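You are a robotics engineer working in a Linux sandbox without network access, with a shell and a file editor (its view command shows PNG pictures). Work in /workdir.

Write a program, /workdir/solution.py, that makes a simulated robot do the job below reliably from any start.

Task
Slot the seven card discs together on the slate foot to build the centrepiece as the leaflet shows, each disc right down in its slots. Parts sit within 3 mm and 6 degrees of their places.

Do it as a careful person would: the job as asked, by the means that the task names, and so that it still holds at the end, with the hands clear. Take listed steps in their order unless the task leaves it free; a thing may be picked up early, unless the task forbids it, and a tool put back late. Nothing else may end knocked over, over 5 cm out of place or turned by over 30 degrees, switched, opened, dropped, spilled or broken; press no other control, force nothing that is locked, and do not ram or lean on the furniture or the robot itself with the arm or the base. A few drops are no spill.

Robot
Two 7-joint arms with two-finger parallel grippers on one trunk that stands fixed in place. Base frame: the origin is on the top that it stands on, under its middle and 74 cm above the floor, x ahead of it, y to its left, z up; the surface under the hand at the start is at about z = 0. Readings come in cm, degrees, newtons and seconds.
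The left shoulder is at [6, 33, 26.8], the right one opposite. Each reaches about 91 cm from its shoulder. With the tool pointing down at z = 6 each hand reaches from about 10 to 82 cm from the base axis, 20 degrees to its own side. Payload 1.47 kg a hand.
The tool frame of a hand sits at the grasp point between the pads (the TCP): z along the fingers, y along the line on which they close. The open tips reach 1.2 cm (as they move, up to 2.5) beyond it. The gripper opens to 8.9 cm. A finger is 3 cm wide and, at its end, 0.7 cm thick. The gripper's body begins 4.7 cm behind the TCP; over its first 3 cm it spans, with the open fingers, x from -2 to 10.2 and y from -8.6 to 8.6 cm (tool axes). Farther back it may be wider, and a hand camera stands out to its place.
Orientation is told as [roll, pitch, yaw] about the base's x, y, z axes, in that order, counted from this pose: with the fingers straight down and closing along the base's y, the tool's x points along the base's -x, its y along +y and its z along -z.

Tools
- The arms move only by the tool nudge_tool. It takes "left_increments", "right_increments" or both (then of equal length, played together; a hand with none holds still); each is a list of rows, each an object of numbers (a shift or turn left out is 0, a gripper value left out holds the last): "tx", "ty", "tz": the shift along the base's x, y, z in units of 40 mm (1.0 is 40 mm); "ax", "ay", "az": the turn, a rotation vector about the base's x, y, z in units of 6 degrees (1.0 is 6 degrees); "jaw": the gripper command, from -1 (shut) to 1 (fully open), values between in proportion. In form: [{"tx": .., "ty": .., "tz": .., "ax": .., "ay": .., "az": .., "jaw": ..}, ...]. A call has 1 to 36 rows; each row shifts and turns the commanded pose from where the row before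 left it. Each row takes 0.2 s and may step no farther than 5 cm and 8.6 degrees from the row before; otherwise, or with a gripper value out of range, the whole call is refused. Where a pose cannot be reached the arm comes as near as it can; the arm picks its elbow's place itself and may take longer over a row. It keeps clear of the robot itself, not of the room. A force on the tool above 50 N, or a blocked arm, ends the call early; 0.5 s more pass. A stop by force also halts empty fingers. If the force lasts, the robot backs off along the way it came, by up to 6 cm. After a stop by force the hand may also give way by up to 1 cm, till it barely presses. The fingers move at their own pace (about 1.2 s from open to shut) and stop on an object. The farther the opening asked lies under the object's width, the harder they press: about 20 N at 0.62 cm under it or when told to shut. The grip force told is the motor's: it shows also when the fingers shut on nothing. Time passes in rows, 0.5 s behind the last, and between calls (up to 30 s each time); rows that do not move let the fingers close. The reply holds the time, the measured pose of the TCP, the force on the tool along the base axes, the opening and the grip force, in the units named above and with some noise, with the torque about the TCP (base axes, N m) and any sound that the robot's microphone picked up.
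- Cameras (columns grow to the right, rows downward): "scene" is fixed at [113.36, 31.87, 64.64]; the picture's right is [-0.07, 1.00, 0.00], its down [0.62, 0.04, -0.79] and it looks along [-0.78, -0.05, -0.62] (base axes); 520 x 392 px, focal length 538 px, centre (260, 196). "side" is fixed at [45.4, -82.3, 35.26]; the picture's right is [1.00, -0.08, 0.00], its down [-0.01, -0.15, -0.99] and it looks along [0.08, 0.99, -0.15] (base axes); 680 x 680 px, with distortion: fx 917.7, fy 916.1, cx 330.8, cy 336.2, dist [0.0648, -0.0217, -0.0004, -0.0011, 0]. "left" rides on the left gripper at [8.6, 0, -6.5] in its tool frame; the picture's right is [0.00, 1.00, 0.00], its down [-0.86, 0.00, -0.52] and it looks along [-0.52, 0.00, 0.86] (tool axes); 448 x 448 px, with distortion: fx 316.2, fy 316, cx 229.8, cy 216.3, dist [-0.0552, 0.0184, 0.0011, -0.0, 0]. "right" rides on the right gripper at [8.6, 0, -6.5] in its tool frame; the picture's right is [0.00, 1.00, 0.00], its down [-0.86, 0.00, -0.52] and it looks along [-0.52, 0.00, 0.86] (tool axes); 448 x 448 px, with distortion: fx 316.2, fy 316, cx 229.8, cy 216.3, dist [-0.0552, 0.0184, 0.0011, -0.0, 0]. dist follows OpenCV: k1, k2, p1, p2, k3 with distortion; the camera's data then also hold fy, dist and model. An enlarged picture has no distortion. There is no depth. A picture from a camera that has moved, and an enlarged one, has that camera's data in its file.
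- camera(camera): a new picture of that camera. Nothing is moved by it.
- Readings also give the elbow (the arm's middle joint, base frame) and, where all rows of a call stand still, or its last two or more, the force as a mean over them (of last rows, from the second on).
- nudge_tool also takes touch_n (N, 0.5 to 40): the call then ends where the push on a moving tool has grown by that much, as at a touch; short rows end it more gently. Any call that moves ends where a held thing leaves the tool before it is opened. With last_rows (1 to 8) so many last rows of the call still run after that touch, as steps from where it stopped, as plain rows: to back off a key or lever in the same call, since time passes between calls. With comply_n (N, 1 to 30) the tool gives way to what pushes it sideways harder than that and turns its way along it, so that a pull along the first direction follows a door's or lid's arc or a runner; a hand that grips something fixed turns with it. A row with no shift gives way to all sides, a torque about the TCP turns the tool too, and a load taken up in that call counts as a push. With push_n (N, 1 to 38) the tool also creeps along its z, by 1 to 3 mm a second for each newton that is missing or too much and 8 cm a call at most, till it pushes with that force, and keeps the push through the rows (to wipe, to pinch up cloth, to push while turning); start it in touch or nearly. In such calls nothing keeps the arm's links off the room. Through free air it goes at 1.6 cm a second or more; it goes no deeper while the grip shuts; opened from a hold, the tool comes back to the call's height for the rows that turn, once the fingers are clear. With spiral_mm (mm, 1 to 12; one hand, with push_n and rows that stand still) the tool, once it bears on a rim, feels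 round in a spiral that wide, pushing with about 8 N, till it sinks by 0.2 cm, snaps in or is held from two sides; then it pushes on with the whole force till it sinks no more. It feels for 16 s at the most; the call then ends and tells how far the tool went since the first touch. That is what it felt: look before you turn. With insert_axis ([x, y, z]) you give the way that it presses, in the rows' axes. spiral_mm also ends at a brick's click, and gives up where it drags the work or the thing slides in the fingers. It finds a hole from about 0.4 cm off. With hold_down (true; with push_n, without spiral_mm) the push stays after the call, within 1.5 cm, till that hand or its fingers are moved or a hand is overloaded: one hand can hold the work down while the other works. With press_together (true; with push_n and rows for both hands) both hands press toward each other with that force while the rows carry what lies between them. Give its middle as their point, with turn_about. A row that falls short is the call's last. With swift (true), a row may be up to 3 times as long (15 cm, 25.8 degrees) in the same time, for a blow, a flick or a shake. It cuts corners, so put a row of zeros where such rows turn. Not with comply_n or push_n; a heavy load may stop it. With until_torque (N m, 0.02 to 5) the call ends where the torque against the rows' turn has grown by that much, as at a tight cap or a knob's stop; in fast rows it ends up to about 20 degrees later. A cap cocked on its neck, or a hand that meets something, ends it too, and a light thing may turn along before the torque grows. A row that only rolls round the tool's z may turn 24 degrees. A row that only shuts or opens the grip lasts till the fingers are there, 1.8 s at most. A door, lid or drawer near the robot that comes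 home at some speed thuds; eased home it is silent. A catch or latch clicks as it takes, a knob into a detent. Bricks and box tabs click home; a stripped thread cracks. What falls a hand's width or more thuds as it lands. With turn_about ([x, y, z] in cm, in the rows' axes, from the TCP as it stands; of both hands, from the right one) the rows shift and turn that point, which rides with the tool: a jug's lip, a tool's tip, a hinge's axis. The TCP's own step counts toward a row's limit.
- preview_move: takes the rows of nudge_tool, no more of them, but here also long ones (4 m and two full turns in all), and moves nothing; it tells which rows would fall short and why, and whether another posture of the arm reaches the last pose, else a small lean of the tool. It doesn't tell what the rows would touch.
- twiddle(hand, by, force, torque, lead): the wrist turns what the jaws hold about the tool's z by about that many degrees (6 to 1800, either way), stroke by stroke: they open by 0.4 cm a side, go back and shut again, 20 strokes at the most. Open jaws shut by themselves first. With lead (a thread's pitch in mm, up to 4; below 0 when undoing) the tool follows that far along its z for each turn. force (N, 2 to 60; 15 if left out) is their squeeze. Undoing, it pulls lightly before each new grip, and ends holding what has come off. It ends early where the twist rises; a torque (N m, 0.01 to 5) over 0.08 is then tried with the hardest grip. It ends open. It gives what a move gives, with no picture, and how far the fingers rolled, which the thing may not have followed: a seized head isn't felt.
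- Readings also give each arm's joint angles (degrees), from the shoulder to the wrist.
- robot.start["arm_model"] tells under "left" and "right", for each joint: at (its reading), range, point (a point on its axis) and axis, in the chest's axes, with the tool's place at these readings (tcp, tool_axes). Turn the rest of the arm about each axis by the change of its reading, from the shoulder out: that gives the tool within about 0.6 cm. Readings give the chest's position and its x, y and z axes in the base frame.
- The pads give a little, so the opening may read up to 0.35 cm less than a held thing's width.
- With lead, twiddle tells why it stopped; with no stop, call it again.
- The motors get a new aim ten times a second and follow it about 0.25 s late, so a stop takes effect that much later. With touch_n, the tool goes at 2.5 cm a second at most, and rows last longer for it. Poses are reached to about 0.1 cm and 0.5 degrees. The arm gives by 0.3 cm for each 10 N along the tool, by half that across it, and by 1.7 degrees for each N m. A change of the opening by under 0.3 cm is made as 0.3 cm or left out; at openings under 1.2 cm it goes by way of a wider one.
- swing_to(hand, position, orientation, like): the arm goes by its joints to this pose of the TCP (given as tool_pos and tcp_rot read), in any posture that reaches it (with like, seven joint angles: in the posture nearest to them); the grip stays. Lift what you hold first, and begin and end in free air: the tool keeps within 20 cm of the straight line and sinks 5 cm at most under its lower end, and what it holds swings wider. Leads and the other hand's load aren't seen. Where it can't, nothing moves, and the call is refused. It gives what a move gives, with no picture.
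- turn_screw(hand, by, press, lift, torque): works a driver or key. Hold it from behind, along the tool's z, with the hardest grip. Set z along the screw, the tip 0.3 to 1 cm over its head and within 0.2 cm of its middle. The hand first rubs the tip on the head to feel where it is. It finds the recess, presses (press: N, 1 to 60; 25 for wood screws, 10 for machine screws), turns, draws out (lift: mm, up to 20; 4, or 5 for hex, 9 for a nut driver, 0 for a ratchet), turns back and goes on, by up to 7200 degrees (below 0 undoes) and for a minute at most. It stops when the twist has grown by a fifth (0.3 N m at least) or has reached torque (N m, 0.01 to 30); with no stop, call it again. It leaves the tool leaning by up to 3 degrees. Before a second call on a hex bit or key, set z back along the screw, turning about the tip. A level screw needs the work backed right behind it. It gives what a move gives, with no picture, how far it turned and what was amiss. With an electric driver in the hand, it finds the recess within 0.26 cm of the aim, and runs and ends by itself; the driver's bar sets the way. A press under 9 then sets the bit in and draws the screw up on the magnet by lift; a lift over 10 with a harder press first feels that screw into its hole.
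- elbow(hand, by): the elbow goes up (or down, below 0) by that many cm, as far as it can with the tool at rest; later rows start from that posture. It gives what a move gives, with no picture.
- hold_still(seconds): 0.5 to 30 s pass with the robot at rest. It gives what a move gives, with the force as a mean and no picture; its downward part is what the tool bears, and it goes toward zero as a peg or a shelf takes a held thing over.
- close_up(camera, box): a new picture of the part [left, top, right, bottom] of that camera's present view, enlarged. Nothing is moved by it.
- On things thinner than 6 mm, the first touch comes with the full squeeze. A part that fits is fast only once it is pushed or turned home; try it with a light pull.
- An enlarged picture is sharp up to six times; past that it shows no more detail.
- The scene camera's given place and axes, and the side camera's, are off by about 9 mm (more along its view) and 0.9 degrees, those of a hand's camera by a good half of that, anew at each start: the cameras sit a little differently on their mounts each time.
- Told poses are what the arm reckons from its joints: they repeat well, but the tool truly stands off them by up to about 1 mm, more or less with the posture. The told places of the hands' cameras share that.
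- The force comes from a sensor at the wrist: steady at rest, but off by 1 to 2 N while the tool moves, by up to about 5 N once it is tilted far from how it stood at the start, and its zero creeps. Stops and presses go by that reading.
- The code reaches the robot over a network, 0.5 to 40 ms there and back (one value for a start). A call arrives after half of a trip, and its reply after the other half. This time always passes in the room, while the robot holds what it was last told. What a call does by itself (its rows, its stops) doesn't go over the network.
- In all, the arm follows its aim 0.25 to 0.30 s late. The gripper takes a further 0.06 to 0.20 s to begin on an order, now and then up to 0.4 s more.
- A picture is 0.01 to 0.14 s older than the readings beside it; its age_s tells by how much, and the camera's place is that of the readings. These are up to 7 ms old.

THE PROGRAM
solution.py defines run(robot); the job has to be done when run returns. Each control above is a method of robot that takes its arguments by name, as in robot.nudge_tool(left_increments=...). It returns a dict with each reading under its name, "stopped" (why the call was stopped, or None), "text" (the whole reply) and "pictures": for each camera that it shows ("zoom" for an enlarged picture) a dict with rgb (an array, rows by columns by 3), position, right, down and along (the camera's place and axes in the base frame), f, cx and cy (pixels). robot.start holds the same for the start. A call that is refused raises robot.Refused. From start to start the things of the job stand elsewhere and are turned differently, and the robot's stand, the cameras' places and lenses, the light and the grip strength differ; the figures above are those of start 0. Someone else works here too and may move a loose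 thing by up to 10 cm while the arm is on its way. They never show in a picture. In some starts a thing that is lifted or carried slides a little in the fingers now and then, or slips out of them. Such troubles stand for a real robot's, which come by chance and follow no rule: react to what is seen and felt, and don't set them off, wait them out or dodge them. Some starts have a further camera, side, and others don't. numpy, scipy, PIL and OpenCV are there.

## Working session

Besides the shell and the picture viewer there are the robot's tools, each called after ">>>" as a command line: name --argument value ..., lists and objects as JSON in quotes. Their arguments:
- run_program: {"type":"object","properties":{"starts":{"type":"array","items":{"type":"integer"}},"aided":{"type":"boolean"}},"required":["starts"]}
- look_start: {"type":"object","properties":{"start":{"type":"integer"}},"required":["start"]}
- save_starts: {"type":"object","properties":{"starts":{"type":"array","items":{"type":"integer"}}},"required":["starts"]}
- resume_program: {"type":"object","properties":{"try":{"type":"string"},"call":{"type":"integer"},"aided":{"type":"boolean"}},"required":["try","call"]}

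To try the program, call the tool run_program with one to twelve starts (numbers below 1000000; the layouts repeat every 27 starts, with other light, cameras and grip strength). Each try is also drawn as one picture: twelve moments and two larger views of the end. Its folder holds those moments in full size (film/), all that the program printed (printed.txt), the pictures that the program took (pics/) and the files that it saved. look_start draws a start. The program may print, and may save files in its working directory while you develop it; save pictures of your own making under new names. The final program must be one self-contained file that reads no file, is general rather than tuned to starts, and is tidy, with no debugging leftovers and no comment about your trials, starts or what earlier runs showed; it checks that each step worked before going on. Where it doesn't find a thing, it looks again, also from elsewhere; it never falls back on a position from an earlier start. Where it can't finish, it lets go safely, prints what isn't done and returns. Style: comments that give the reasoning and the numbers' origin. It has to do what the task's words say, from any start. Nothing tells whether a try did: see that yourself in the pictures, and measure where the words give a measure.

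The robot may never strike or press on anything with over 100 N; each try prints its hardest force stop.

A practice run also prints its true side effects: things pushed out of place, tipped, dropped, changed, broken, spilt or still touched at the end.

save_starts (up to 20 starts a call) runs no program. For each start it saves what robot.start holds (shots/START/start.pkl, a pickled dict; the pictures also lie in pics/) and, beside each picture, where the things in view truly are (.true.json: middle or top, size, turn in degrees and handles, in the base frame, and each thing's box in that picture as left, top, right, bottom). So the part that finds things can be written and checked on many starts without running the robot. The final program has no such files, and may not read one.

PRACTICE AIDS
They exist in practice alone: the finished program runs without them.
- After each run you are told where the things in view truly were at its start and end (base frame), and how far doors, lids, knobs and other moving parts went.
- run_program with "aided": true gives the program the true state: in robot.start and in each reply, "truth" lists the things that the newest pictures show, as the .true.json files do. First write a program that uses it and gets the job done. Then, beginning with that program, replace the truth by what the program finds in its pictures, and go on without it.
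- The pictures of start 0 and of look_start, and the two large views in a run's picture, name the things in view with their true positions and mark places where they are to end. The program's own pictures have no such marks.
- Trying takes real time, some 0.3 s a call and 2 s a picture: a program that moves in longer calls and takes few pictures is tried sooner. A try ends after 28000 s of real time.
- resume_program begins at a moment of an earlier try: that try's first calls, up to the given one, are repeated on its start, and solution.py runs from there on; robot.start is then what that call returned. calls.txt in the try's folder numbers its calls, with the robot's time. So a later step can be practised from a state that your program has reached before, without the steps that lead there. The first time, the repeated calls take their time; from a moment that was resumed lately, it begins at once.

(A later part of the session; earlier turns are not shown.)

View /workdir/view/sc0.png

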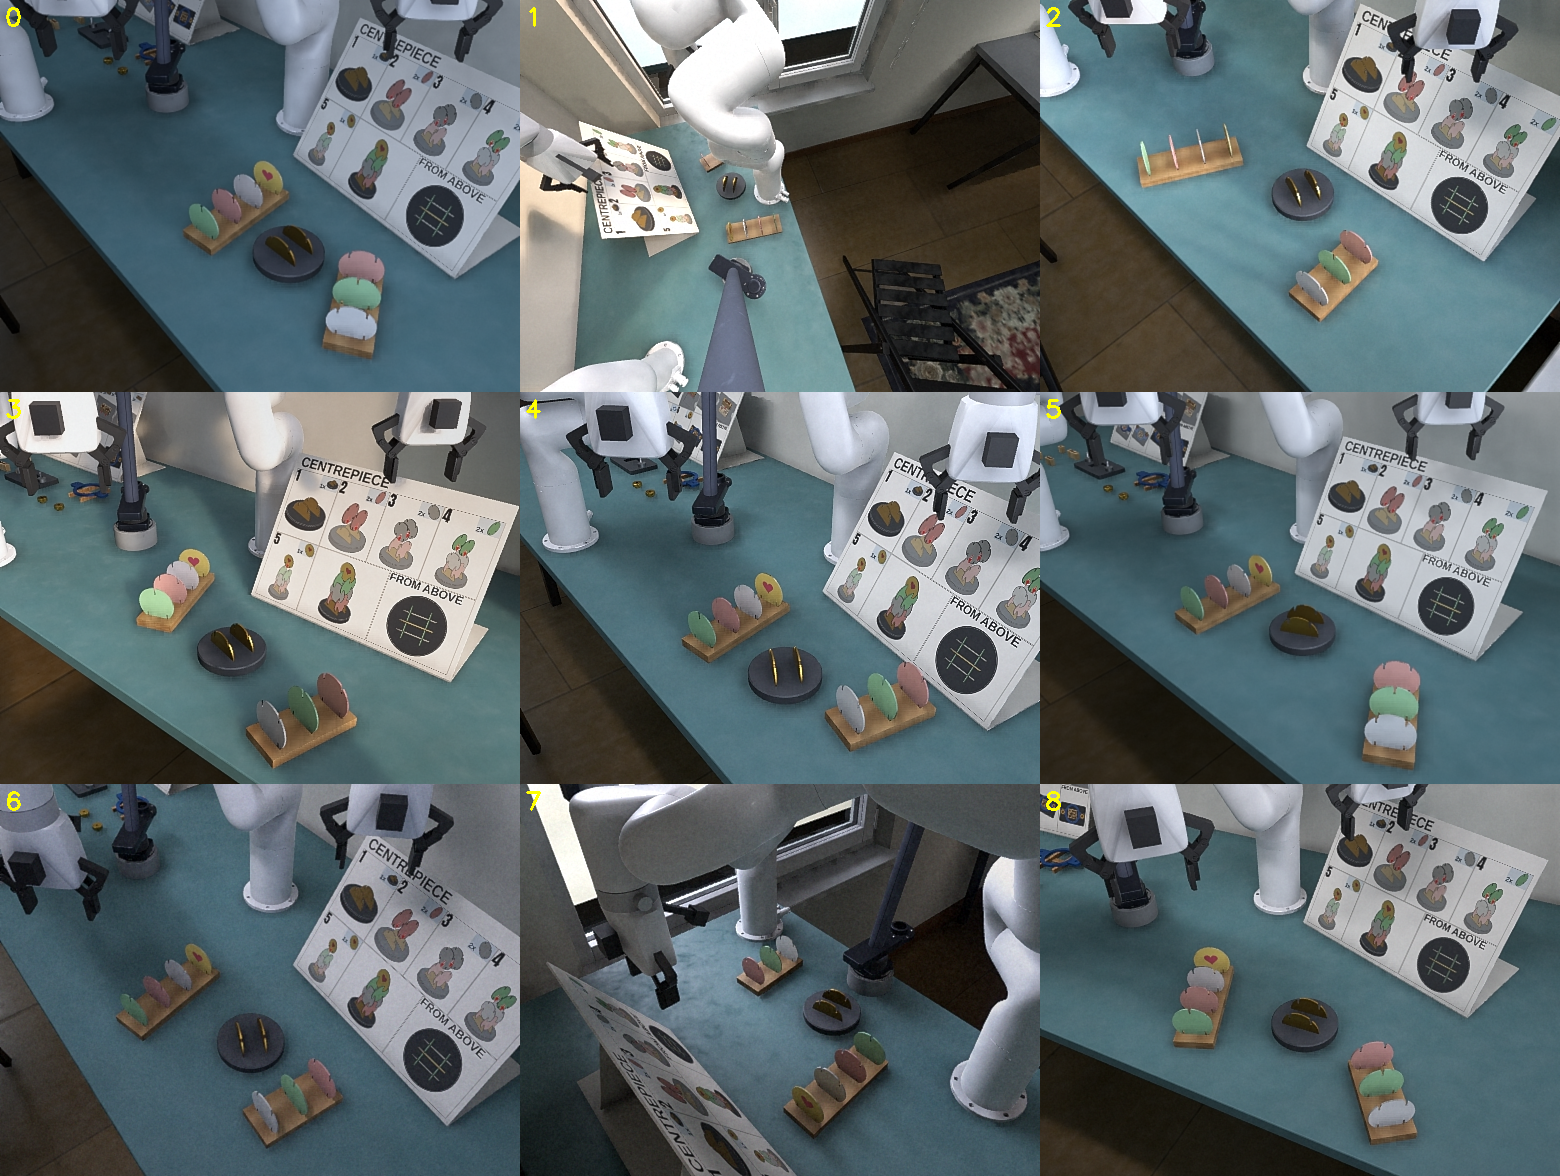

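View /workdir/view/sc1.png

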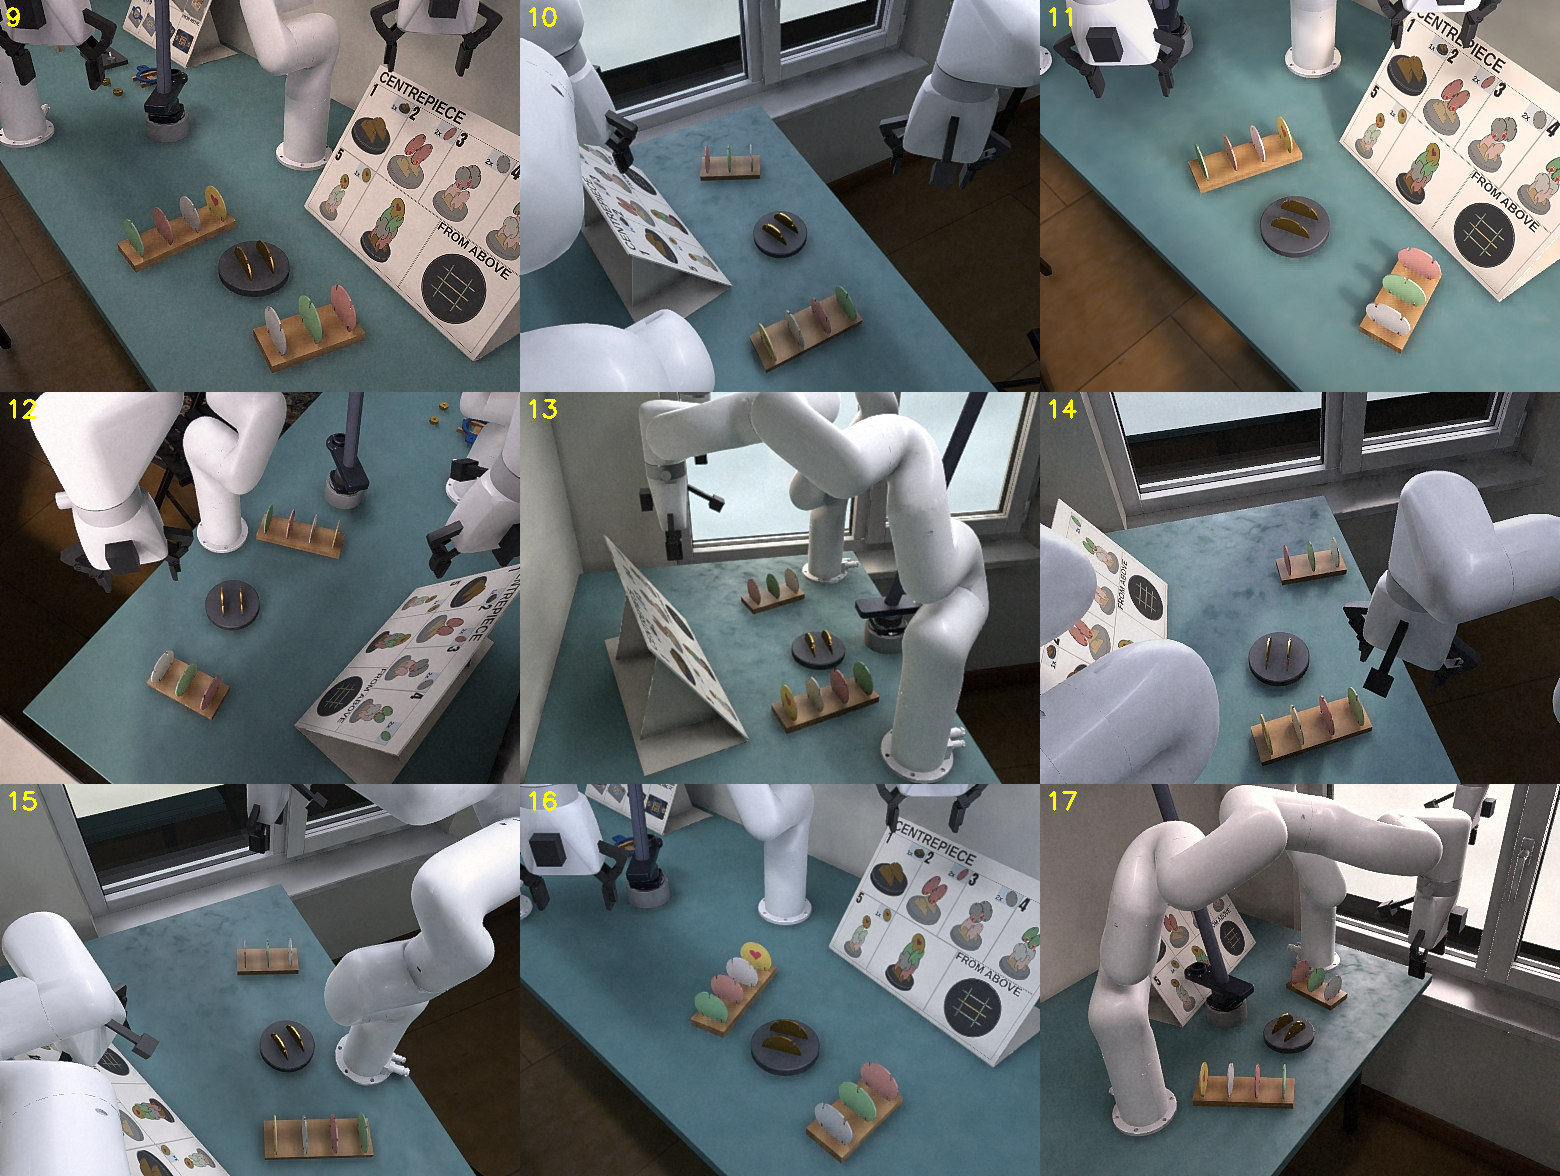

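View /workdir/view/sc2.png

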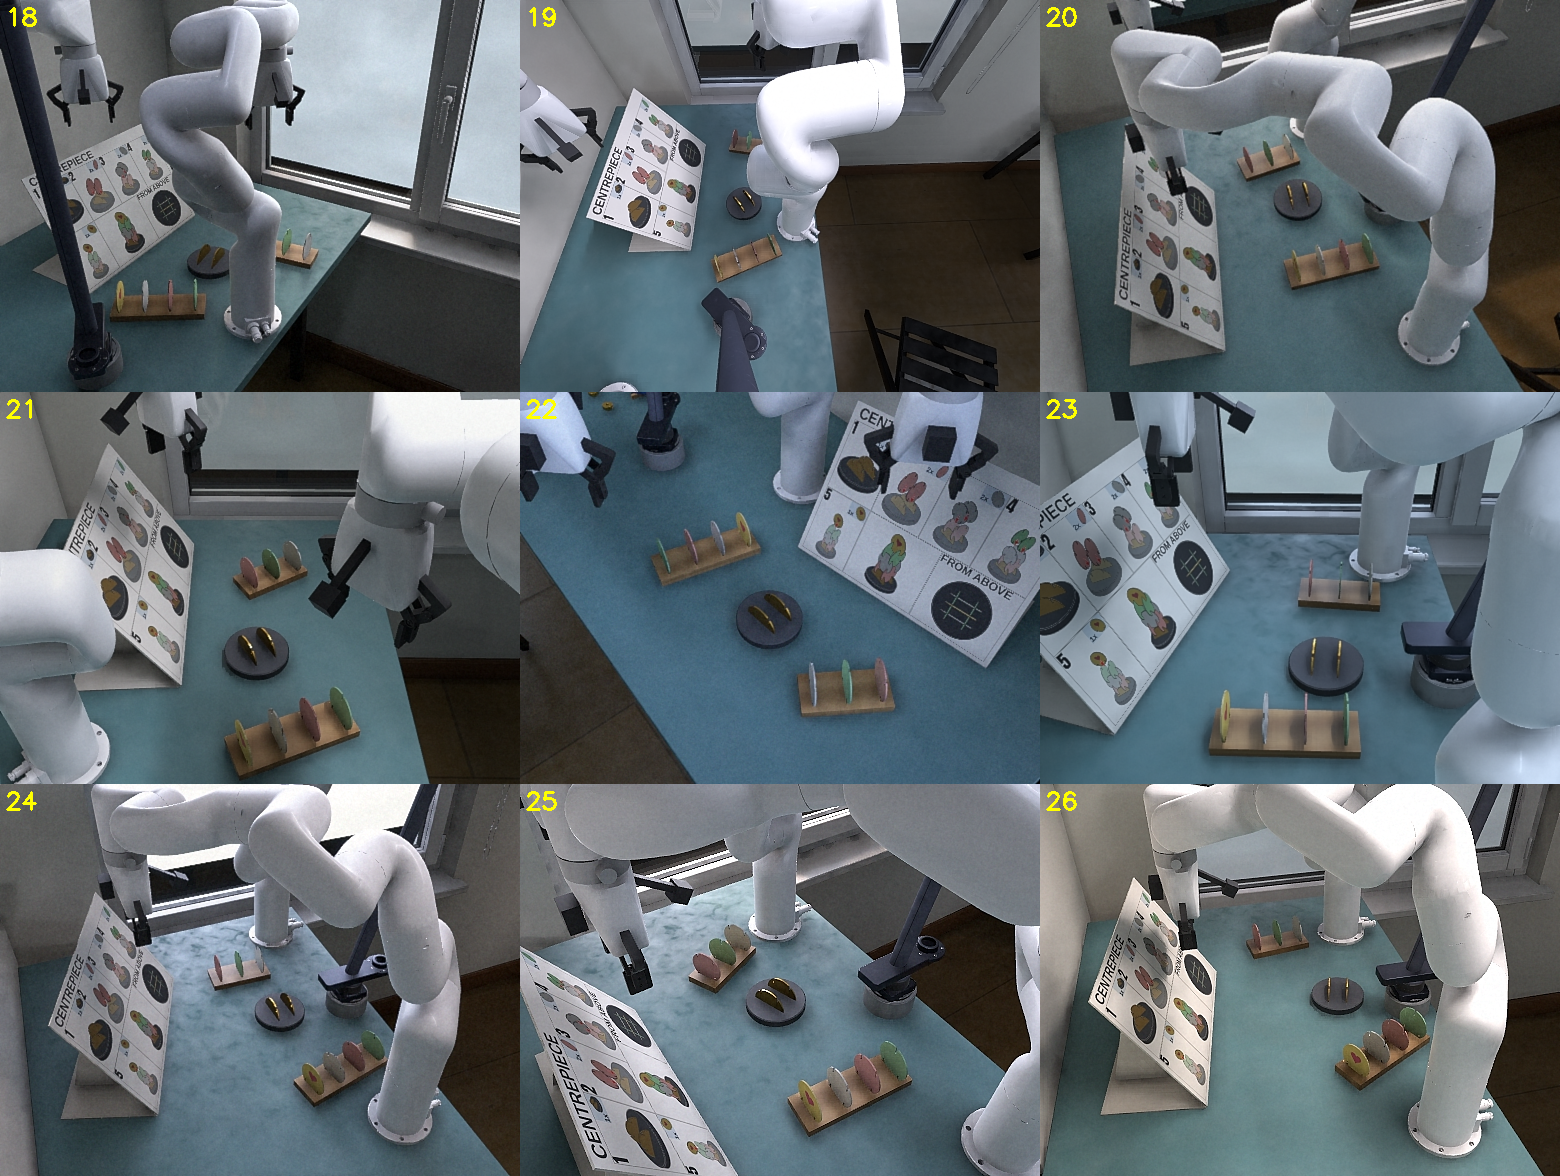

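```bash
cd /workdir; cat > solution.py <<'E'
import pickle
def run(robot):
    print(robot.start.get('truth'))
    def cu(cam, box):
        r=robot.close_up(camera=cam, box=box); print(r['text']); print({k:(v if k!='rgb' else v.shape) for k,v in r['pictures']['zoom'].items()})
    cu('scene',[260,60,520,290])
    cu('scene',[275,85,375,165])
    cu('scene',[355,105,455,195])
    cu('scene',[420,115,520,215])
    cu('scene',[265,150,385,235])
    cu('scene',[375,190,475,280])
    cu('scene',[190,210,280,290])
    cu('scene',[110,150,220,250])
    r=robot.camera(camera='side'); print(r['text'])
E

```

```text
(no output)
```

>>> run_program --starts '[3]' --aided true

```text
start 3: the program ran to its end; ended at 0 s after 9 calls; force stops 0; side effects: none; picture: runs/003_start3/film.png
truly, at the start (base frame, cm): slate foot middle [45.7, 20.3, 2.8], turned 30.0 degrees; slotted disc middle [29.8, 9.4, 4.2], turned 65.0 degrees; slotted disc middle [61.6, 34.2, 4.2], turned 27.0 degrees; slotted disc middle [24.8, 11.7, 4.2], turned 65.0 degrees; slotted disc middle [66.5, 24.4, 4.2], turned 27.0 degrees; slotted disc middle [34.8, 7.0, 4.2], turned 65.0 degrees; slotted disc middle [64.0, 29.3, 4.2], turned 27.0 degrees; slotted disc middle [19.9, 14.0, 4.2], turned 65.0 degrees; leaflet middle [34.6, 47.2, 13.3], turned 46.0 degrees; disc rack middle [27.4, 10.6, 0.8], turned 65.0 degrees; disc rack middle [64.1, 29.4, 0.8], turned 27.0 degrees
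truly, at the end (base frame, cm): slate foot middle [45.7, 20.3, 2.8], turned 30.0 degrees; slotted disc middle [29.8, 9.4, 4.2], turned 65.0 degrees; slotted disc middle [61.6, 34.2, 4.2], turned 27.0 degrees; slotted disc middle [24.8, 11.7, 4.2], turned 65.0 degrees; slotted disc middle [66.5, 24.4, 4.2], turned 27.0 degrees; slotted disc middle [34.8, 7.0, 4.2], turned 65.0 degrees; slotted disc middle [64.0, 29.3, 4.2], turned 27.0 degrees; slotted disc middle [19.9, 14.0, 4.2], turned 65.0 degrees; leaflet middle [34.6, 47.2, 13.3], turned 46.0 degrees; disc rack middle [27.4, 10.6, 0.8], turned 65.0 degrees; disc rack middle [64.1, 29.4, 0.8], turned 27.0 degrees
64.1, 29.4, 0.8], 'size': [7.0, 15.0, 1.6], 'yaw': 27.0, 'tilt': 0, 'foot_top_z': [0.0, 1.6]}]
1.70 times; it has an f, cx and cy of its own
{'position': array([121.25,  16.  ,  61.11]), 'right': array([0.1044, 0.9945, 0.    ]), 'down': array([ 0.5329, -0.0559, -0.8443]), 'along': array([-0.8397,  0.0881, -0.5358]), 'f': 917.8, 'cx': 76.9, 'cy': 231.8, 'age_s': 0.12, 'rgb': (392, 520, 3)}
4.90 times; it has an f, cx and cy of its own
{'position': array([121.25,  16.  ,  61.11]), 'right': array([0.1044, 0.9945, 0.    ]), 'down': array([ 0.5329, -0.0559, -0.8443]), 'along': array([-0.8397,  0.0881, -0.5358]), 'f': 2638.7, 'cx': -58.5, 'cy': 543.9, 'age_s': 0.104, 'rgb': (392, 520, 3)}
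4.36 times; it has an f, cx and cy of its own
{'position': array([121.25,  16.  ,  61.11]), 'right': array([0.1044, 0.9945, 0.    ]), 'down': array([ 0.5329, -0.0559, -0.8443]), 'along': array([-0.8397,  0.0881, -0.5358]), 'f': 2345.5, 'cx': -371.6, 'cy': 396.4, 'age_s': 0.111, 'rgb': (392, 520, 3)}
3.92 times; it has an f, cx and cy of its own
{'position': array([121.25,  16.  ,  61.11]), 'right': array([0.1044, 0.9945, 0.    ]), 'down': array([ 0.5329, -0.0559, -0.8443]), 'along': array([-0.8397,  0.0881, -0.5358]), 'f': 2110.9, 'cx': -499.2, 'cy': 317.5, 'age_s': 0.117, 'rgb': (392, 520, 3)}
4.33 times; it has an f, cx and cy of its own
{'position': array([121.25,  16.  ,  61.11]), 'right': array([0.1044, 0.9945, 0.    ]), 'down': array([ 0.5329, -0.0559, -0.8443]), 'along': array([-0.8397,  0.0881, -0.5358]), 'f': 2333.5, 'cx': -21.7, 'cy': 211.2, 'age_s': 0.101, 'rgb': (392, 520, 3)}
4.36 times; it has an f, cx and cy of its own
{'position': array([121.25,  16.  ,  61.11]), 'right': array([0.1044, 0.9945, 0.    ]), 'down': array([ 0.5329, -0.0559, -0.8443]), 'along': array([-0.8397,  0.0881, -0.5358]), 'f': 2345.5, 'cx': -458.7, 'cy': 26.1, 'age_s': 0.098, 'rgb': (392, 520, 3)}
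4.90 times; it has an f, cx and cy of its own
{'position': array([121.25,  16.  ,  61.11]), 'right': array([0.1044, 0.9945, 0.    ]), 'down': array([ 0.5329, -0.0559, -0.8443]), 'along': array([-0.8397,  0.0881, -0.5358]), 'f': 2638.7, 'cx': 382.5, 'cy': -68.6, 'age_s': 0.115, 'rgb': (392, 520, 3)}
3.92 times; it has an f, cx and cy of its own
{'position': array([121.25,  16.  ,  61.11]), 'right': array([0.1044, 0.9945, 0.    ]), 'down': array([ 0.5329, -0.0559, -0.8443]), 'along': array([-0.8397,  0.0881, -0.5358]), 'f': 2110.9, 'cx': 632.4, 'cy': 180.3, 'age_s': 0.121, 'rgb': (392, 520, 3)}
taken
```

```bash
cd /workdir; ls -R runs | head -60; cat runs/003_start3/calls.txt; head -c 1500 runs/003_start3/printed.txt; cat > dev/mont.py <<'E'
import sys, cv2, numpy as np
def mont(ims, cols, out, scale=1.0):
    ims=[cv2.imread(i) if isinstance(i,str) else i for i in ims]
    ims=[cv2.resize(i,None,fx=scale,fy=scale,interpolation=cv2.INTER_AREA if scale<1 else cv2.INTER_CUBIC) for i in ims]
    h=max(i.shape[0] for i in ims); w=max(i.shape[1] for i in ims)
    rows=(len(ims)+cols-1)//cols
    M=np.zeros((rows*h,cols*w,3),np.uint8)
    for k,i in enumerate(ims):
        M[k//cols*h:k//cols*h+i.shape[0],k%cols*w:k%cols*w+i.shape[1]]=i
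    cv2.imwrite(out,M)
if __name__=='__main__':
    mont(sys.argv[4:],int(sys.argv[2]),sys.argv[1],float(sys.argv[3]))
E
python3 dev/mont.py view/m.png 3 1 runs/003_start3/pics/*zoom.png
```

```text
runs:
003_start3

runs/003_start3:
calls.txt
film
film.png
pics
printed.txt
solution.py

runs/003_start3/film:
00_0s.png
01_0s.png
02_0s.png
03_0s.png
04_0s.png
05_0s.png
06_0s.png
07_0s.png
08_0s.png
09_0s.png
10_0s.png
11_0s.png

runs/003_start3/pics:
000_left.json
000_left.png
000_right.json
000_right.png
000_scene.json
000_scene.png
000_side.json
000_side.png
001_zoom.json
001_zoom.png
002_zoom.json
002_zoom.png
003_zoom.json
003_zoom.png
004_zoom.json
004_zoom.png
005_zoom.json
005_zoom.png
006_zoom.json
006_zoom.png
007_zoom.json
007_zoom.png
008_zoom.json
008_zoom.png
009_side.json
009_side.png
1 0.1 s close_up
2 0.1 s close_up
3 0.2 s close_up
4 0.2 s close_up
5 0.2 s close_up
6 0.3 s close_up
7 0.3 s close_up
8 0.4 s close_up
9 0.4 s camera
[{'name': 'slate foot', 'centre': [45.7, 20.3, 2.8], 'size': [12.0, 12.0, 5.5], 'yaw': 30.0, 'tilt': 0, 'foot_top_z': [0.0, 5.5]}, {'name': 'slotted disc', 'centre': [29.8, 9.4, 4.2], 'size': [7.0, 0.2, 7.0], 'yaw': 65.0, 'tilt': 2, 'foot_top_z': [0.6, 7.8]}, {'name': 'slotted disc', 'centre': [61.6, 34.2, 4.2], 'size': [7.0, 0.2, 7.0], 'yaw': 27.0, 'tilt': 2, 'foot_top_z': [0.6, 7.8]}, {'name': 'slotted disc', 'centre': [24.8, 11.7, 4.2], 'size': [7.0, 0.2, 7.0], 'yaw': 65.0, 'tilt': 2, 'foot_top_z': [0.6, 7.8]}, {'name': 'slotted disc', 'centre': [66.5, 24.4, 4.2], 'size': [7.0, 0.2, 7.0], 'yaw': 27.0, 'tilt': 2, 'foot_top_z': [0.6, 7.8]}, {'name': 'slotted disc', 'centre': [34.8, 7.0, 4.2], 'size': [7.0, 0.2, 7.0], 'yaw': 65.0, 'tilt': 2, 'foot_top_z': [0.6, 7.8]}, {'name': 'slotted disc', 'centre': [64.0, 29.3, 4.2], 'size':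 [7.0, 0.2, 7.0], 'yaw': 27.0, 'tilt': 2, 'foot_top_z': [0.6, 7.8]}, {'name': 'slotted disc', 'centre': [19.9, 14.0, 4.2], 'size': [7.0, 0.2, 7.0], 'yaw': 65.0, 'tilt': 2, 'foot_top_z': [0.6, 7.8]}, {'name': 'leaflet', 'centre': [34.6, 47.2, 13.3], 'size': [42.0, 19.3, 26.5], 'yaw': 46.0, 'tilt': 0, 'foot_top_z': [0.0, 26.5]}, {'name': 'disc rack', 'centre': [27.4, 10.6, 0.8], 'size': [7.0, 20.5, 1.6], 'yaw': 65.0, 'tilt': 0, 'foot_top_z': [0.0, 1.6]}, {'name': 'disc rack', 'centre': [64.1, 29.4, 0.8], 'size': [7.0, 15.0, 1.6], 'yaw': 27.0, 'tilt': 0, 'foot_top_z': [0.0, 1.6]}]
1.70 times; it has an f, cx and cy of its own
{'position': array([121.25,  
```

View /workdir/view/m.png

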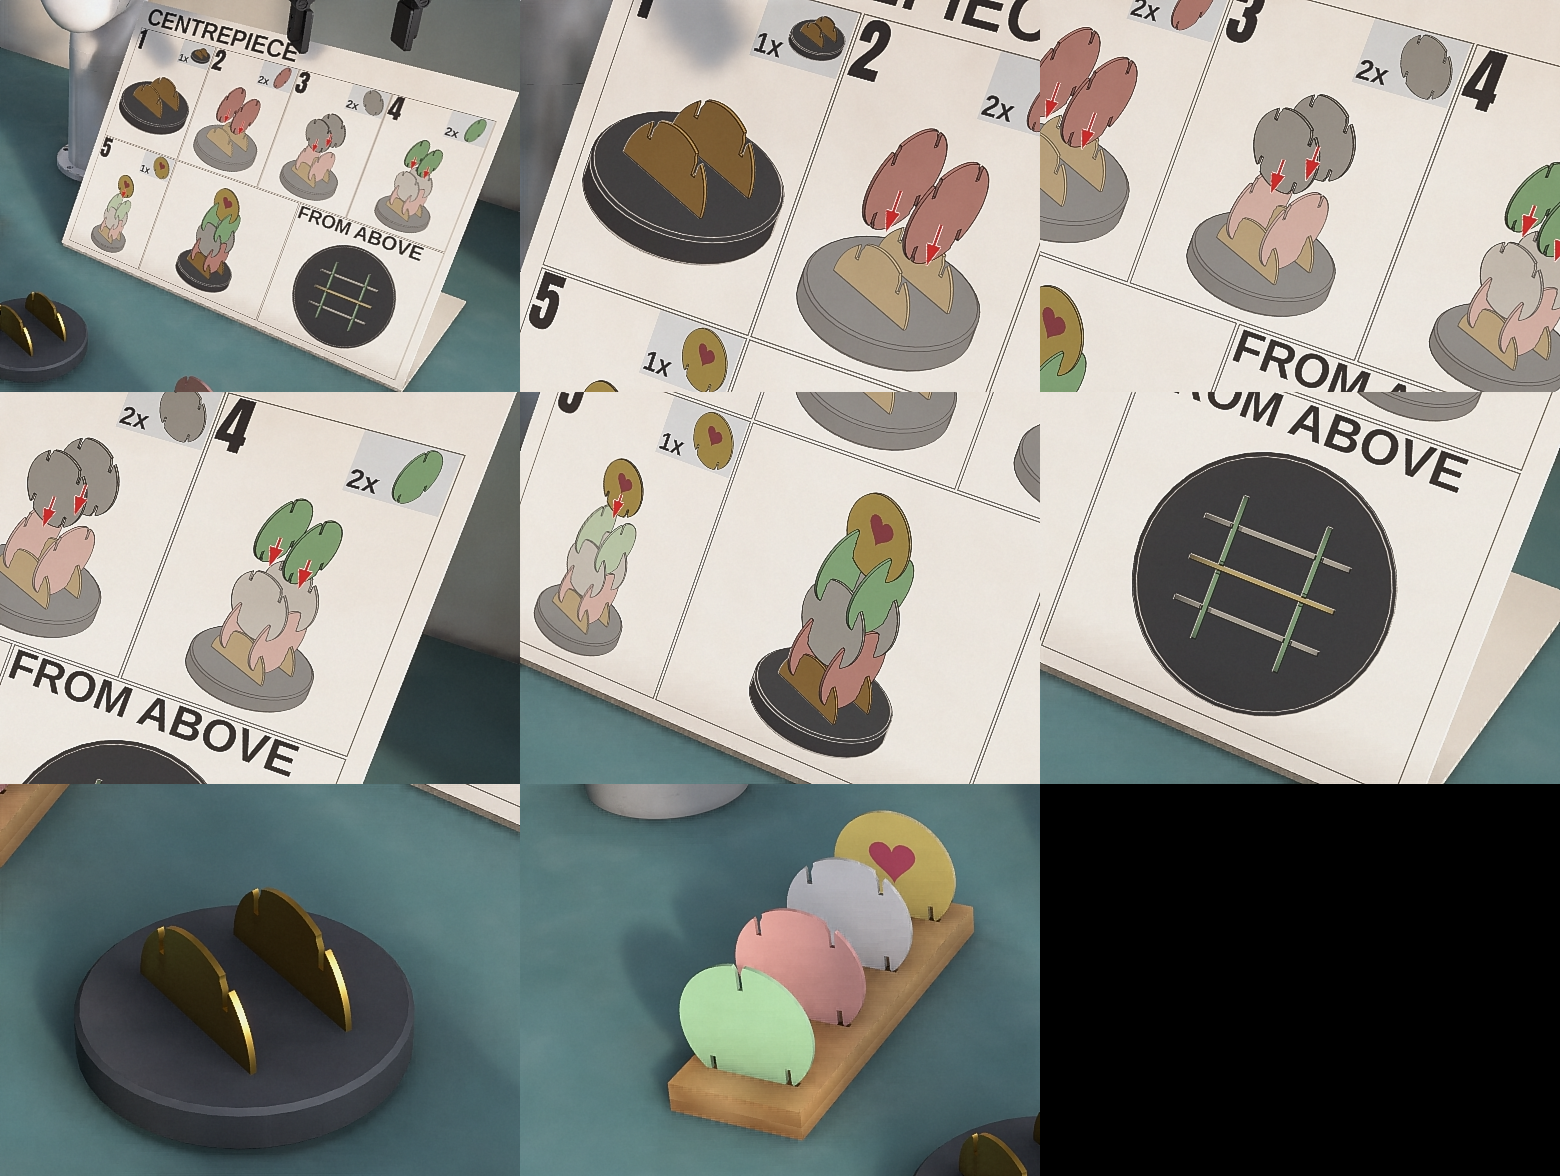

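```bash
cd /workdir; cat > dev/lib0.py <<'E'
import numpy as np, pickle, math
from scipy.spatial.transform import Rotation as Rot
R0=np.diag([-1.,1,-1])
def Rz(d): return Rot.from_euler('z',d,degrees=True).as_matrix()
def Rx(d): return Rot.from_euler('x',d,degrees=True).as_matrix()
def Ry(d): return Rot.from_euler('y',d,degrees=True).as_matrix()
class Bot:
    def __init__(s,robot):
        s.r=robot; s.last=robot.start; s.log=[]
    def pose(s,h):
        return np.array(s.last[h+'_tool_pos']), Rot.from_euler('xyz',s.last[h+'_tcp_rot'],degrees=True).as_matrix()@R0
    def show(s,h,tag=''):
        l=s.last
        print(tag,'t',l['time'],l[h+'_tool_pos'],l[h+'_tcp_rot'],'F',l[h+'_ft_force'],'M',l[h+'_moment'],'w',l[h+'_gripper_width'],l[h+'_grip_force'],l[h+'_joint angles'],l['stopped'],list(l.get('pictures',{})))
    def nudge(s,h,rows,tag='',**k):
        s.last=s.r.nudge_tool(**{h+'_increments':rows},**k); s.show(h,tag); return s.last
    def move(s,h,p,R=None,jaw=None,step=3.0,tag='',**k):
        p0,Rc=s.pose(h); R=Rc if R is None else R
        d=np.array(p,float)-p0; w=np.degrees(Rot.from_matrix(R@Rc.T).as_rotvec())
        n=max(1,math.ceil(np.linalg.norm(d)/step),math.ceil(np.linalg.norm(w)/8))
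        row=dict(zip(['tx','ty','tz','ax','ay','az'],map(float,np.r_[d/4/n,w/6/n])))
        if jaw is not None: row['jaw']=jaw
        while n>0:
            s.nudge(h,[row]*min(n,36),tag,**k); n-=36
    def jaw(s,h,w):
        s.nudge(h,[{'jaw':max(-1,min(1,w/8.9*2-1))}],'jaw')
    def cam(s,h):
        p,R=s.pose(h)
        return p+R@np.array([8.6,0,-6.5]), R@np.array([[0,1,0],[-.8562,0,-.5167],[-.5167,0,.8562]]).T
    def zoom(s,h,pt,half,tag=''):
        c,A=s.cam(h); q=A.T@(np.array(pt)-c); P=s.r.start['pictures'][h]
        u=P['cx']+P['f']*q[0]/q[2]; v=P['cy']+P['f']*q[1]/q[2]; r=P['f']*half/q[2]
        box=[max(0,u-r),max(0,v-r),min(448,u+r),min(448,v+r)]
        z=s.r.close_up(camera=h,box=[int(b) for b in box])
        s.log.append(dict(tag=tag,hand=h,pic=z['pictures']['zoom'],read={k:v for k,v in s.last.items() if k!='pictures'},box=box)); return z
    def full(s,h,tag=''):
        z=s.r.camera(camera=h)
        s.log.append(dict(tag=tag,hand=h,pic=z['pictures'][h],read={k:v for k,v in s.last.items() if k!='pictures'})); return z
    def save(s): pickle.dump(s.log,open('log.pkl','wb'))
E
cat dev/lib0.py > solution.py; cat >> solution.py <<'E'
def run(robot):
    b=Bot(robot); h='left'
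    foot=np.array([45.7,20.3,2.8])
    b.move(h,[42,30,32])
    print(b.last['text'])
    for yaw in (30,120):
        R=Rz(yaw)@R0
        b.move(h,foot+[0,0,12],R); b.full(h,'foot')
        b.zoom(h,foot,6.5,'foot'); b.zoom(h,foot+[0,0,1.5],3.5,'foot')
    # grasp pink of the short rack
    R=Rz(27)@R0
    d=np.array([61.6,34.2,4.2])
    b.move(h,[50,25,22],R)
    b.move(h,d+[0,0,10],R,jaw=-0.5); b.full(h,'rack'); b.zoom(h,d,4,'rack')
    b.move(h,d+[0,0,2.7],R,step=1,touch_n=4); b.full(h,'pre')
    b.jaw(h,0); b.full(h,'grip'); 
    b.move(h,d+[0,0,10],R,step=1); b.full(h,'lift'); b.zoom(h,d+[0,0,7.3],4,'lift')
    # show to the right hand
    b.move(h,[45,15,22],R0)
    g='right'
    # camera of right hand looking along +y horizontally
    A=np.array([[0,1,0],[-.8562,0,-.5167],[-.5167,0,.8562]]).T
    W=np.array([[-1,0,0],[0,0,1],[0,1,0]]).T
    W=Rx(-10)@W
    Rr=W@A.T
    cpos=np.array([45,15,19.3])-W[:,2]*22
    pr=cpos-Rr@np.array([8.6,0,-6.5])
    print(pr,Rr)
    b.move(g,[46,-10,30])
    e=Rot.from_matrix(Rr@R0).as_euler('xyz',degrees=True)
    b.last=robot.swing_to(hand=g,position=list(map(float,pr)),orientation=list(map(float,e))); print(b.last['text'])
    b.full(g,'face'); b.zoom(g,[45,15,19.3],4.5,'face');b.zoom(g,[45,15,17.3],2.6,'face'); b.zoom(g,[45,15,21.3],2.6,'face')
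    b.move(h,[45,15,22],Rz(90)@R0); b.full(g,'edge'); b.zoom(g,[45,15,21.3],5,'edge')
    b.save()
E

```

```text
(no output)
```

>>> run_program --starts '[3]'

```text
start 3: the program ran to its end; ended at 28 s after 30 calls; force stops 0; side effects: cp pink2 is still touched; picture: runs/004_start3/film.png
truly, at the start (base frame, cm): slate foot middle [45.7, 20.3, 2.8], turned 30.0 degrees; slotted disc middle [29.8, 9.4, 4.2], turned 65.0 degrees; slotted disc middle [61.6, 34.2, 4.2], turned 27.0 degrees; slotted disc middle [24.8, 11.7, 4.2], turned 65.0 degrees; slotted disc middle [66.5, 24.4, 4.2], turned 27.0 degrees; slotted disc middle [34.8, 7.0, 4.2], turned 65.0 degrees; slotted disc middle [64.0, 29.3, 4.2], turned 27.0 degrees; slotted disc middle [19.9, 14.0, 4.2], turned 65.0 degrees; leaflet middle [34.6, 47.2, 13.3], turned 46.0 degrees; disc rack middle [27.4, 10.6, 0.8], turned 65.0 degrees; disc rack middle [64.1, 29.4, 0.8], turned 27.0 degrees
truly, at the end (base frame, cm): slate foot middle [45.7, 20.3, 2.8], turned 30.0 degrees; slotted disc middle [29.8, 9.4, 4.2], turned 65.0 degrees; slotted disc middle [45.0, 14.8, 19.2], turned 28.0 degrees; slotted disc middle [24.8, 11.7, 4.2], turned 65.0 degrees; slotted disc middle [66.6, 24.4, 4.2], turned 27.0 degrees; slotted disc middle [34.8, 7.0, 4.2], turned 65.0 degrees; slotted disc middle [64.3, 29.4, 4.2], turned 27.0 degrees; slotted disc middle [19.9, 14.0, 4.2], turned 65.0 degrees; disc rack middle [27.4, 10.6, 0.8], turned 65.0 degrees; disc rack middle [64.3, 29.1, 0.8], turned 27.0 degrees; leaflet middle [33.3, 51.4, 13.3], turned 35.0 degrees
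0.0, -60.0]
chest position: [-0.01, 0.01, 26.8]
chest axes: [[1.0, 0.0, 0.0], [0.0, 1.0, 0.0], [0.0, 0.0, 1.0]]
 t 4.7 [45.74, 20.13, 14.88] [-0.2, 0.2, 29.8] F [0.0, 0.0, 0.3] M [-0.01, -0.01, 0.01] w 8.88 0.0 [-84.3, -86.7, 71.1, 128.0, 75.7, 102.9, 175.4] None []
 t 5.6 [45.69, 20.2, 14.89] [-0.2, 0.0, 32.4] F [0.0, 0.3, 0.1] M [-0.04, 0.0, 0.01] w 8.88 0.1 [-91.3, -103.6, 63.3, 127.6, 85.0, 119.4, 175.5] None []
 t 7.9 [50.04, 25.02, 21.87] [-0.1, 0.2, 26.9] F [-0.1, 0.1, 0.2] M [-0.02, -0.01, 0.01] w 8.88 0.0 [-104.8, -91.6, 59.0, 115.0, 77.4, 118.8, 164.4] None []
 t 10.5 [61.6, 34.27, 14.19] [0.3, -0.1, 26.9] F [0.0, 0.1, -0.1] M [-0.02, 0.02, 0.0] w 2.2 0.0 [-125.8, -90.7, 72.0, 97.6, 88.1, 107.8, 163.2] None []
 t 14.0 [61.62, 34.14, 7.0] [-0.2, 0.1, 26.8] F [-0.1, -0.2, -0.1] M [0.02, -0.03, 0.0] w 2.2 0.2 [-123.8, -96.8, 77.8, 101.0, 94.6, 103.4, 163.4] None []
jaw t 15.4 [61.62, 34.14, 6.99] [-0.2, 0.1, 26.9] F [0.2, -0.4, -0.3] M [0.01, 0.01, 0.01] w 0.24 20.6 [-123.8, -96.8, 77.8, 101.0, 94.6, 103.4, 163.4] None []
 t 17.6 [61.57, 34.26, 14.13] [-0.2, 0.2, 26.9] F [-0.1, 0.1, -0.1] M [-0.01, -0.02, -0.01] w 0.24 20.6 [-126.0, -90.8, 71.9, 97.6, 88.5, 108.3, 163.1] None []
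 t 20.1 [45.03, 14.98, 22.05] [0.4, -0.5, 0.5] F [-0.3, -0.1, -0.2] M [0.02, -0.04, 0.0] w 0.24 20.6 [-89.0, -94.6, 56.6, 118.6, 77.0, 120.7, 150.6] None []
[45.          3.88651246 25.32615774] [[ 0.         -1.          0.        ]
 [-0.65752774  0.          0.75346838]
 [-0.75346838  0.         -0.65752774]]
 t 21.2 [46.05, -10.03, 30.02] [0.1, 0.0, 0.0] F [-0.2, 0.0, -0.1] M [0.0, -0.04, -0.01] w 8.88 0.1 [22.1, -3.5, 7.5, 109.0, 0.6, 74.5, -150.6] None []
time: 26.4
left_tool_pos: [45.07, 14.99, 22.02]
left_tcp_rot: [0.3, -0.5, 0.5]
left_ft_force: [-0.2, 0.2, -0.4]
left_moment: [-0.01, -0.04, 0.0]
left_gripper_width: 0.24
left_grip_force: 20.5
left_joint angles: [-89.1, -94.6, 56.7, 118.5, 77.0, 120.7, 150.6]
left_elbow: [9.89, 3.51, 27.27]
right_tool_pos: [44.99, 3.95, 25.33]
right_tcp_rot: [0.0, -48.8, 90.1]
right_ft_force: [0.1, 0.2, -1.0]
right_moment: [0.1, 0.01, 0.01]
right_gripper_width: 8.88
right_grip_force: 0.0
right_joint angles: [19.8, -1.2, 11.7, 126.4, 64.3, 45.6, 77.6]
right_elbow: [9.9, -30.51, 56.2]
chest position: [-0.01, 0.01, 26.8]
chest axes: [[1.0, 0.0, 0.0], [0.0, 1.0, 0.0], [0.0, 0.0, 1.0]]
 t 28.1 [45.0, 15.06, 21.98] [-0.1, -0.1, 27.6] F [0.2, 0.3, -0.3] M [-0.02, 0.0, 0.01] w 0.24 21.1 [-102.0, -109.4, 44.1, 117.9, 88.1, 138.8, 175.1] None []
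```

View /workdir/runs/004_start3/film.png

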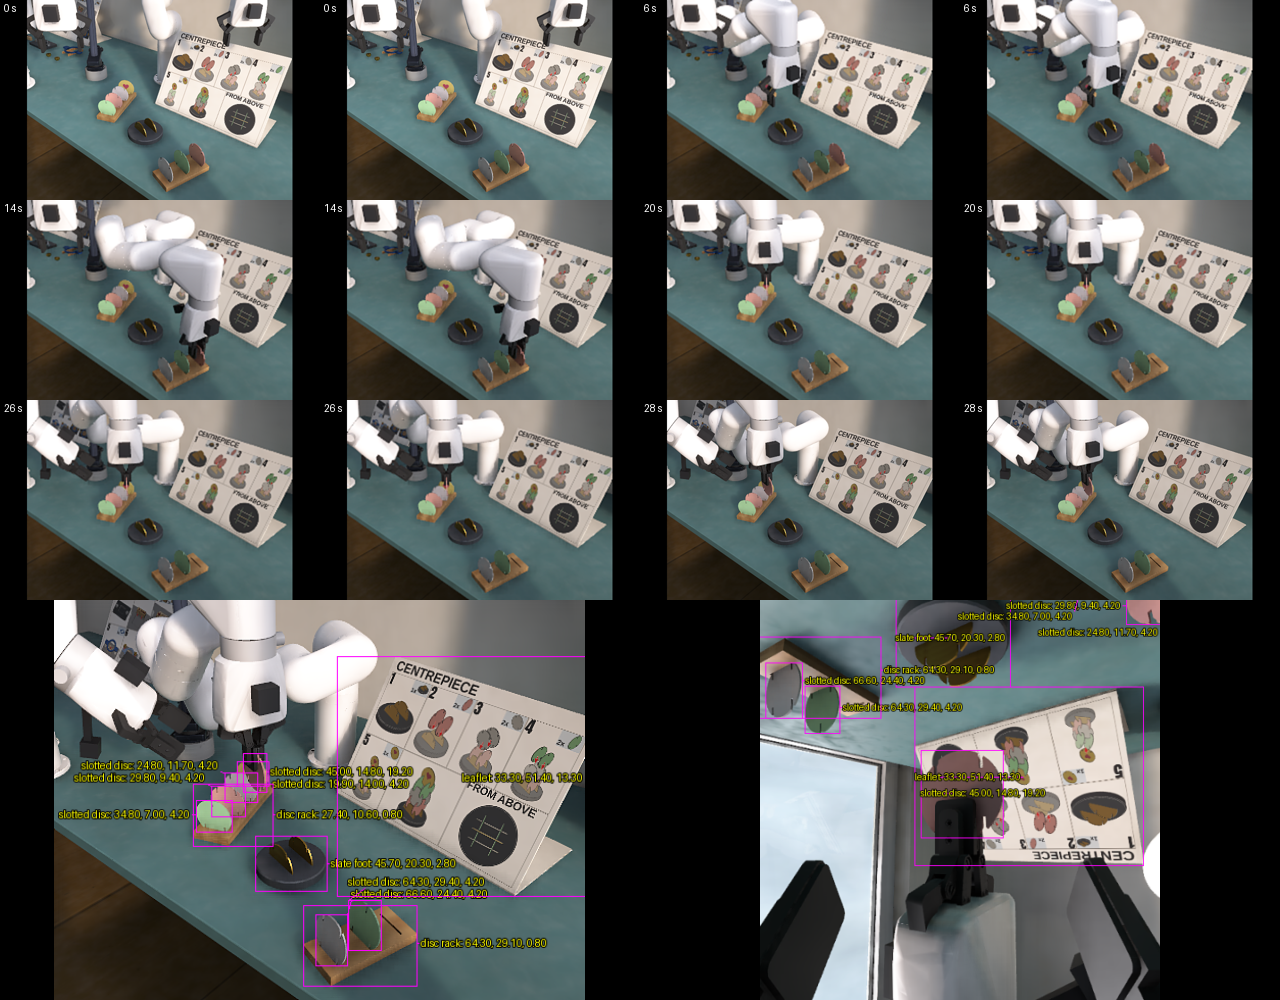

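```bash
cd /workdir; ls runs/004_start3 runs/004_start3/pics; head -30 runs/004_start3/printed.txt; python3 dev/mont.py view/m.png 4 0.9 $(ls runs/004_start3/pics/*.png | tail -n +5)
```

```text
runs/004_start3:
calls.txt
film
film.png
log.pkl
pics
printed.txt
solution.py

runs/004_start3/pics:
000_left.json
000_left.png
000_right.json
000_right.png
000_scene.json
000_scene.png
000_side.json
000_side.png
003_left.json
003_left.png
004_zoom.json
004_zoom.png
005_zoom.json
005_zoom.png
008_left.json
008_left.png
009_zoom.json
009_zoom.png
010_zoom.json
010_zoom.png
013_left.json
013_left.png
014_zoom.json
014_zoom.png
017_left.json
017_left.png
019_left.json
019_left.png
021_left.json
021_left.png
022_zoom.json
022_zoom.png
028_right.json
028_right.png
029_zoom.json
029_zoom.png
030_zoom.json
030_zoom.png
031_zoom.json
031_zoom.png
033_right.json
033_right.png
034_zoom.json
034_zoom.png
 t 2.0 [41.98, 30.0, 32.02] [0.5, 0.0, -0.1] F [0.1, 0.0, -0.1] M [0.0, 0.01, 0.01] w 8.88 0.0 [-47.3, -32.2, 40.0, 123.4, 19.7, 82.8, 165.4] None []
time: 2.0
left_tool_pos: [41.98, 30.0, 32.02]
left_tcp_rot: [0.5, 0.0, -0.1]
left_ft_force: [0.1, 0.0, -0.1]
left_moment: [0.0, 0.01, 0.01]
left_gripper_width: 8.88
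left_grip_force: 0.0
left_joint angles: [-47.3, -32.2, 40.0, 123.4, 19.7, 82.8, 165.4]
left_elbow: [0.19, 21.71, 53.69]
right_tool_pos: [46.22, -2.05, 32.29]
right_tcp_rot: [0.0, 0.0, 0.0]
right_ft_force: [0.1, 0.0, 0.0]
right_moment: [0.0, 0.01, 0.0]
right_gripper_width: 8.88
right_grip_force: 0.0
right_joint angles: [26.8, 5.7, 11.4, 94.7, -1.2, 79.8, -141.6]
right_elbow: [12.71, -28.49, 55.4]
left joints allow a turn about the tool's z of: [360.0, -60.0]
chest position: [-0.01, 0.01, 26.8]
chest axes: [[1.0, 0.0, 0.0], [0.0, 1.0, 0.0], [0.0, 0.0, 1.0]]
 t 4.7 [45.74, 20.13, 14.88] [-0.2, 0.2, 29.8] F [0.0, 0.0, 0.3] M [-0.01, -0.01, 0.01] w 8.88 0.0 [-84.3, -86.7, 71.1, 128.0, 75.7, 102.9, 175.4] None []
 t 5.6 [45.69, 20.2, 14.89] [-0.2, 0.0, 32.4] F [0.0, 0.3, 0.1] M [-0.04, 0.0, 0.01] w 8.88 0.1 [-91.3, -103.6, 63.3, 127.6, 85.0, 119.4, 175.5] None []
 t 7.9 [50.04, 25.02, 21.87] [-0.1, 0.2, 26.9] F [-0.1, 0.1, 0.2] M [-0.02, -0.01, 0.01] w 8.88 0.0 [-104.8, -91.6, 59.0, 115.0, 77.4, 118.8, 164.4] None []
 t 10.5 [61.6, 34.27, 14.19] [0.3, -0.1, 26.9] F [0.0, 0.1, -0.1] M [-0.02, 0.02, 0.0] w 2.2 0.0 [-125.8, -90.7, 72.0, 97.6, 88.1, 107.8, 163.2] None []
 t 14.0 [61.62, 34.14, 7.0] [-0.2, 0.1, 26.8] F [-0.1, -0.2, -0.1] M [0.02, -0.03, 0.0] w 2.2 0.2 [-123.8, -96.8, 77.8, 101.0, 94.6, 103.4, 163.4] None []
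jaw t 15.4 [61.62, 34.14, 6.99] [-0.2, 0.1, 26.9] F [0.2, -0.4, -0.3] M [0.01, 0.01, 0.01] w 0.24 20.6 [-123.8, -96.8, 77.8, 101.0, 94.6, 103.4, 163.4] None []
 t 17.6 [61.57, 34.26, 14.13] [-0.2, 0.2, 26.9] F [-0.1, 0.1, -0.1] M [-0.01, -0.02, -0.01] w 0.24 20.6 [-126.0, -90.8, 71.9, 97.6, 88.5, 108.3, 163.1] None []
 t 20.1 [45.03, 14.98, 22.05] [0.4, -0.5, 0.5] F [-0.3, -0.1, -0.2] M [0.02, -0.04, 0.0] w 0.24 20.6 [-89.0, -94.6, 56.6, 118.6, 77.0, 120.7, 150.6] None []
[45.          3.88651246 25.32615774] [[ 0.         -1.          0.        ]
```

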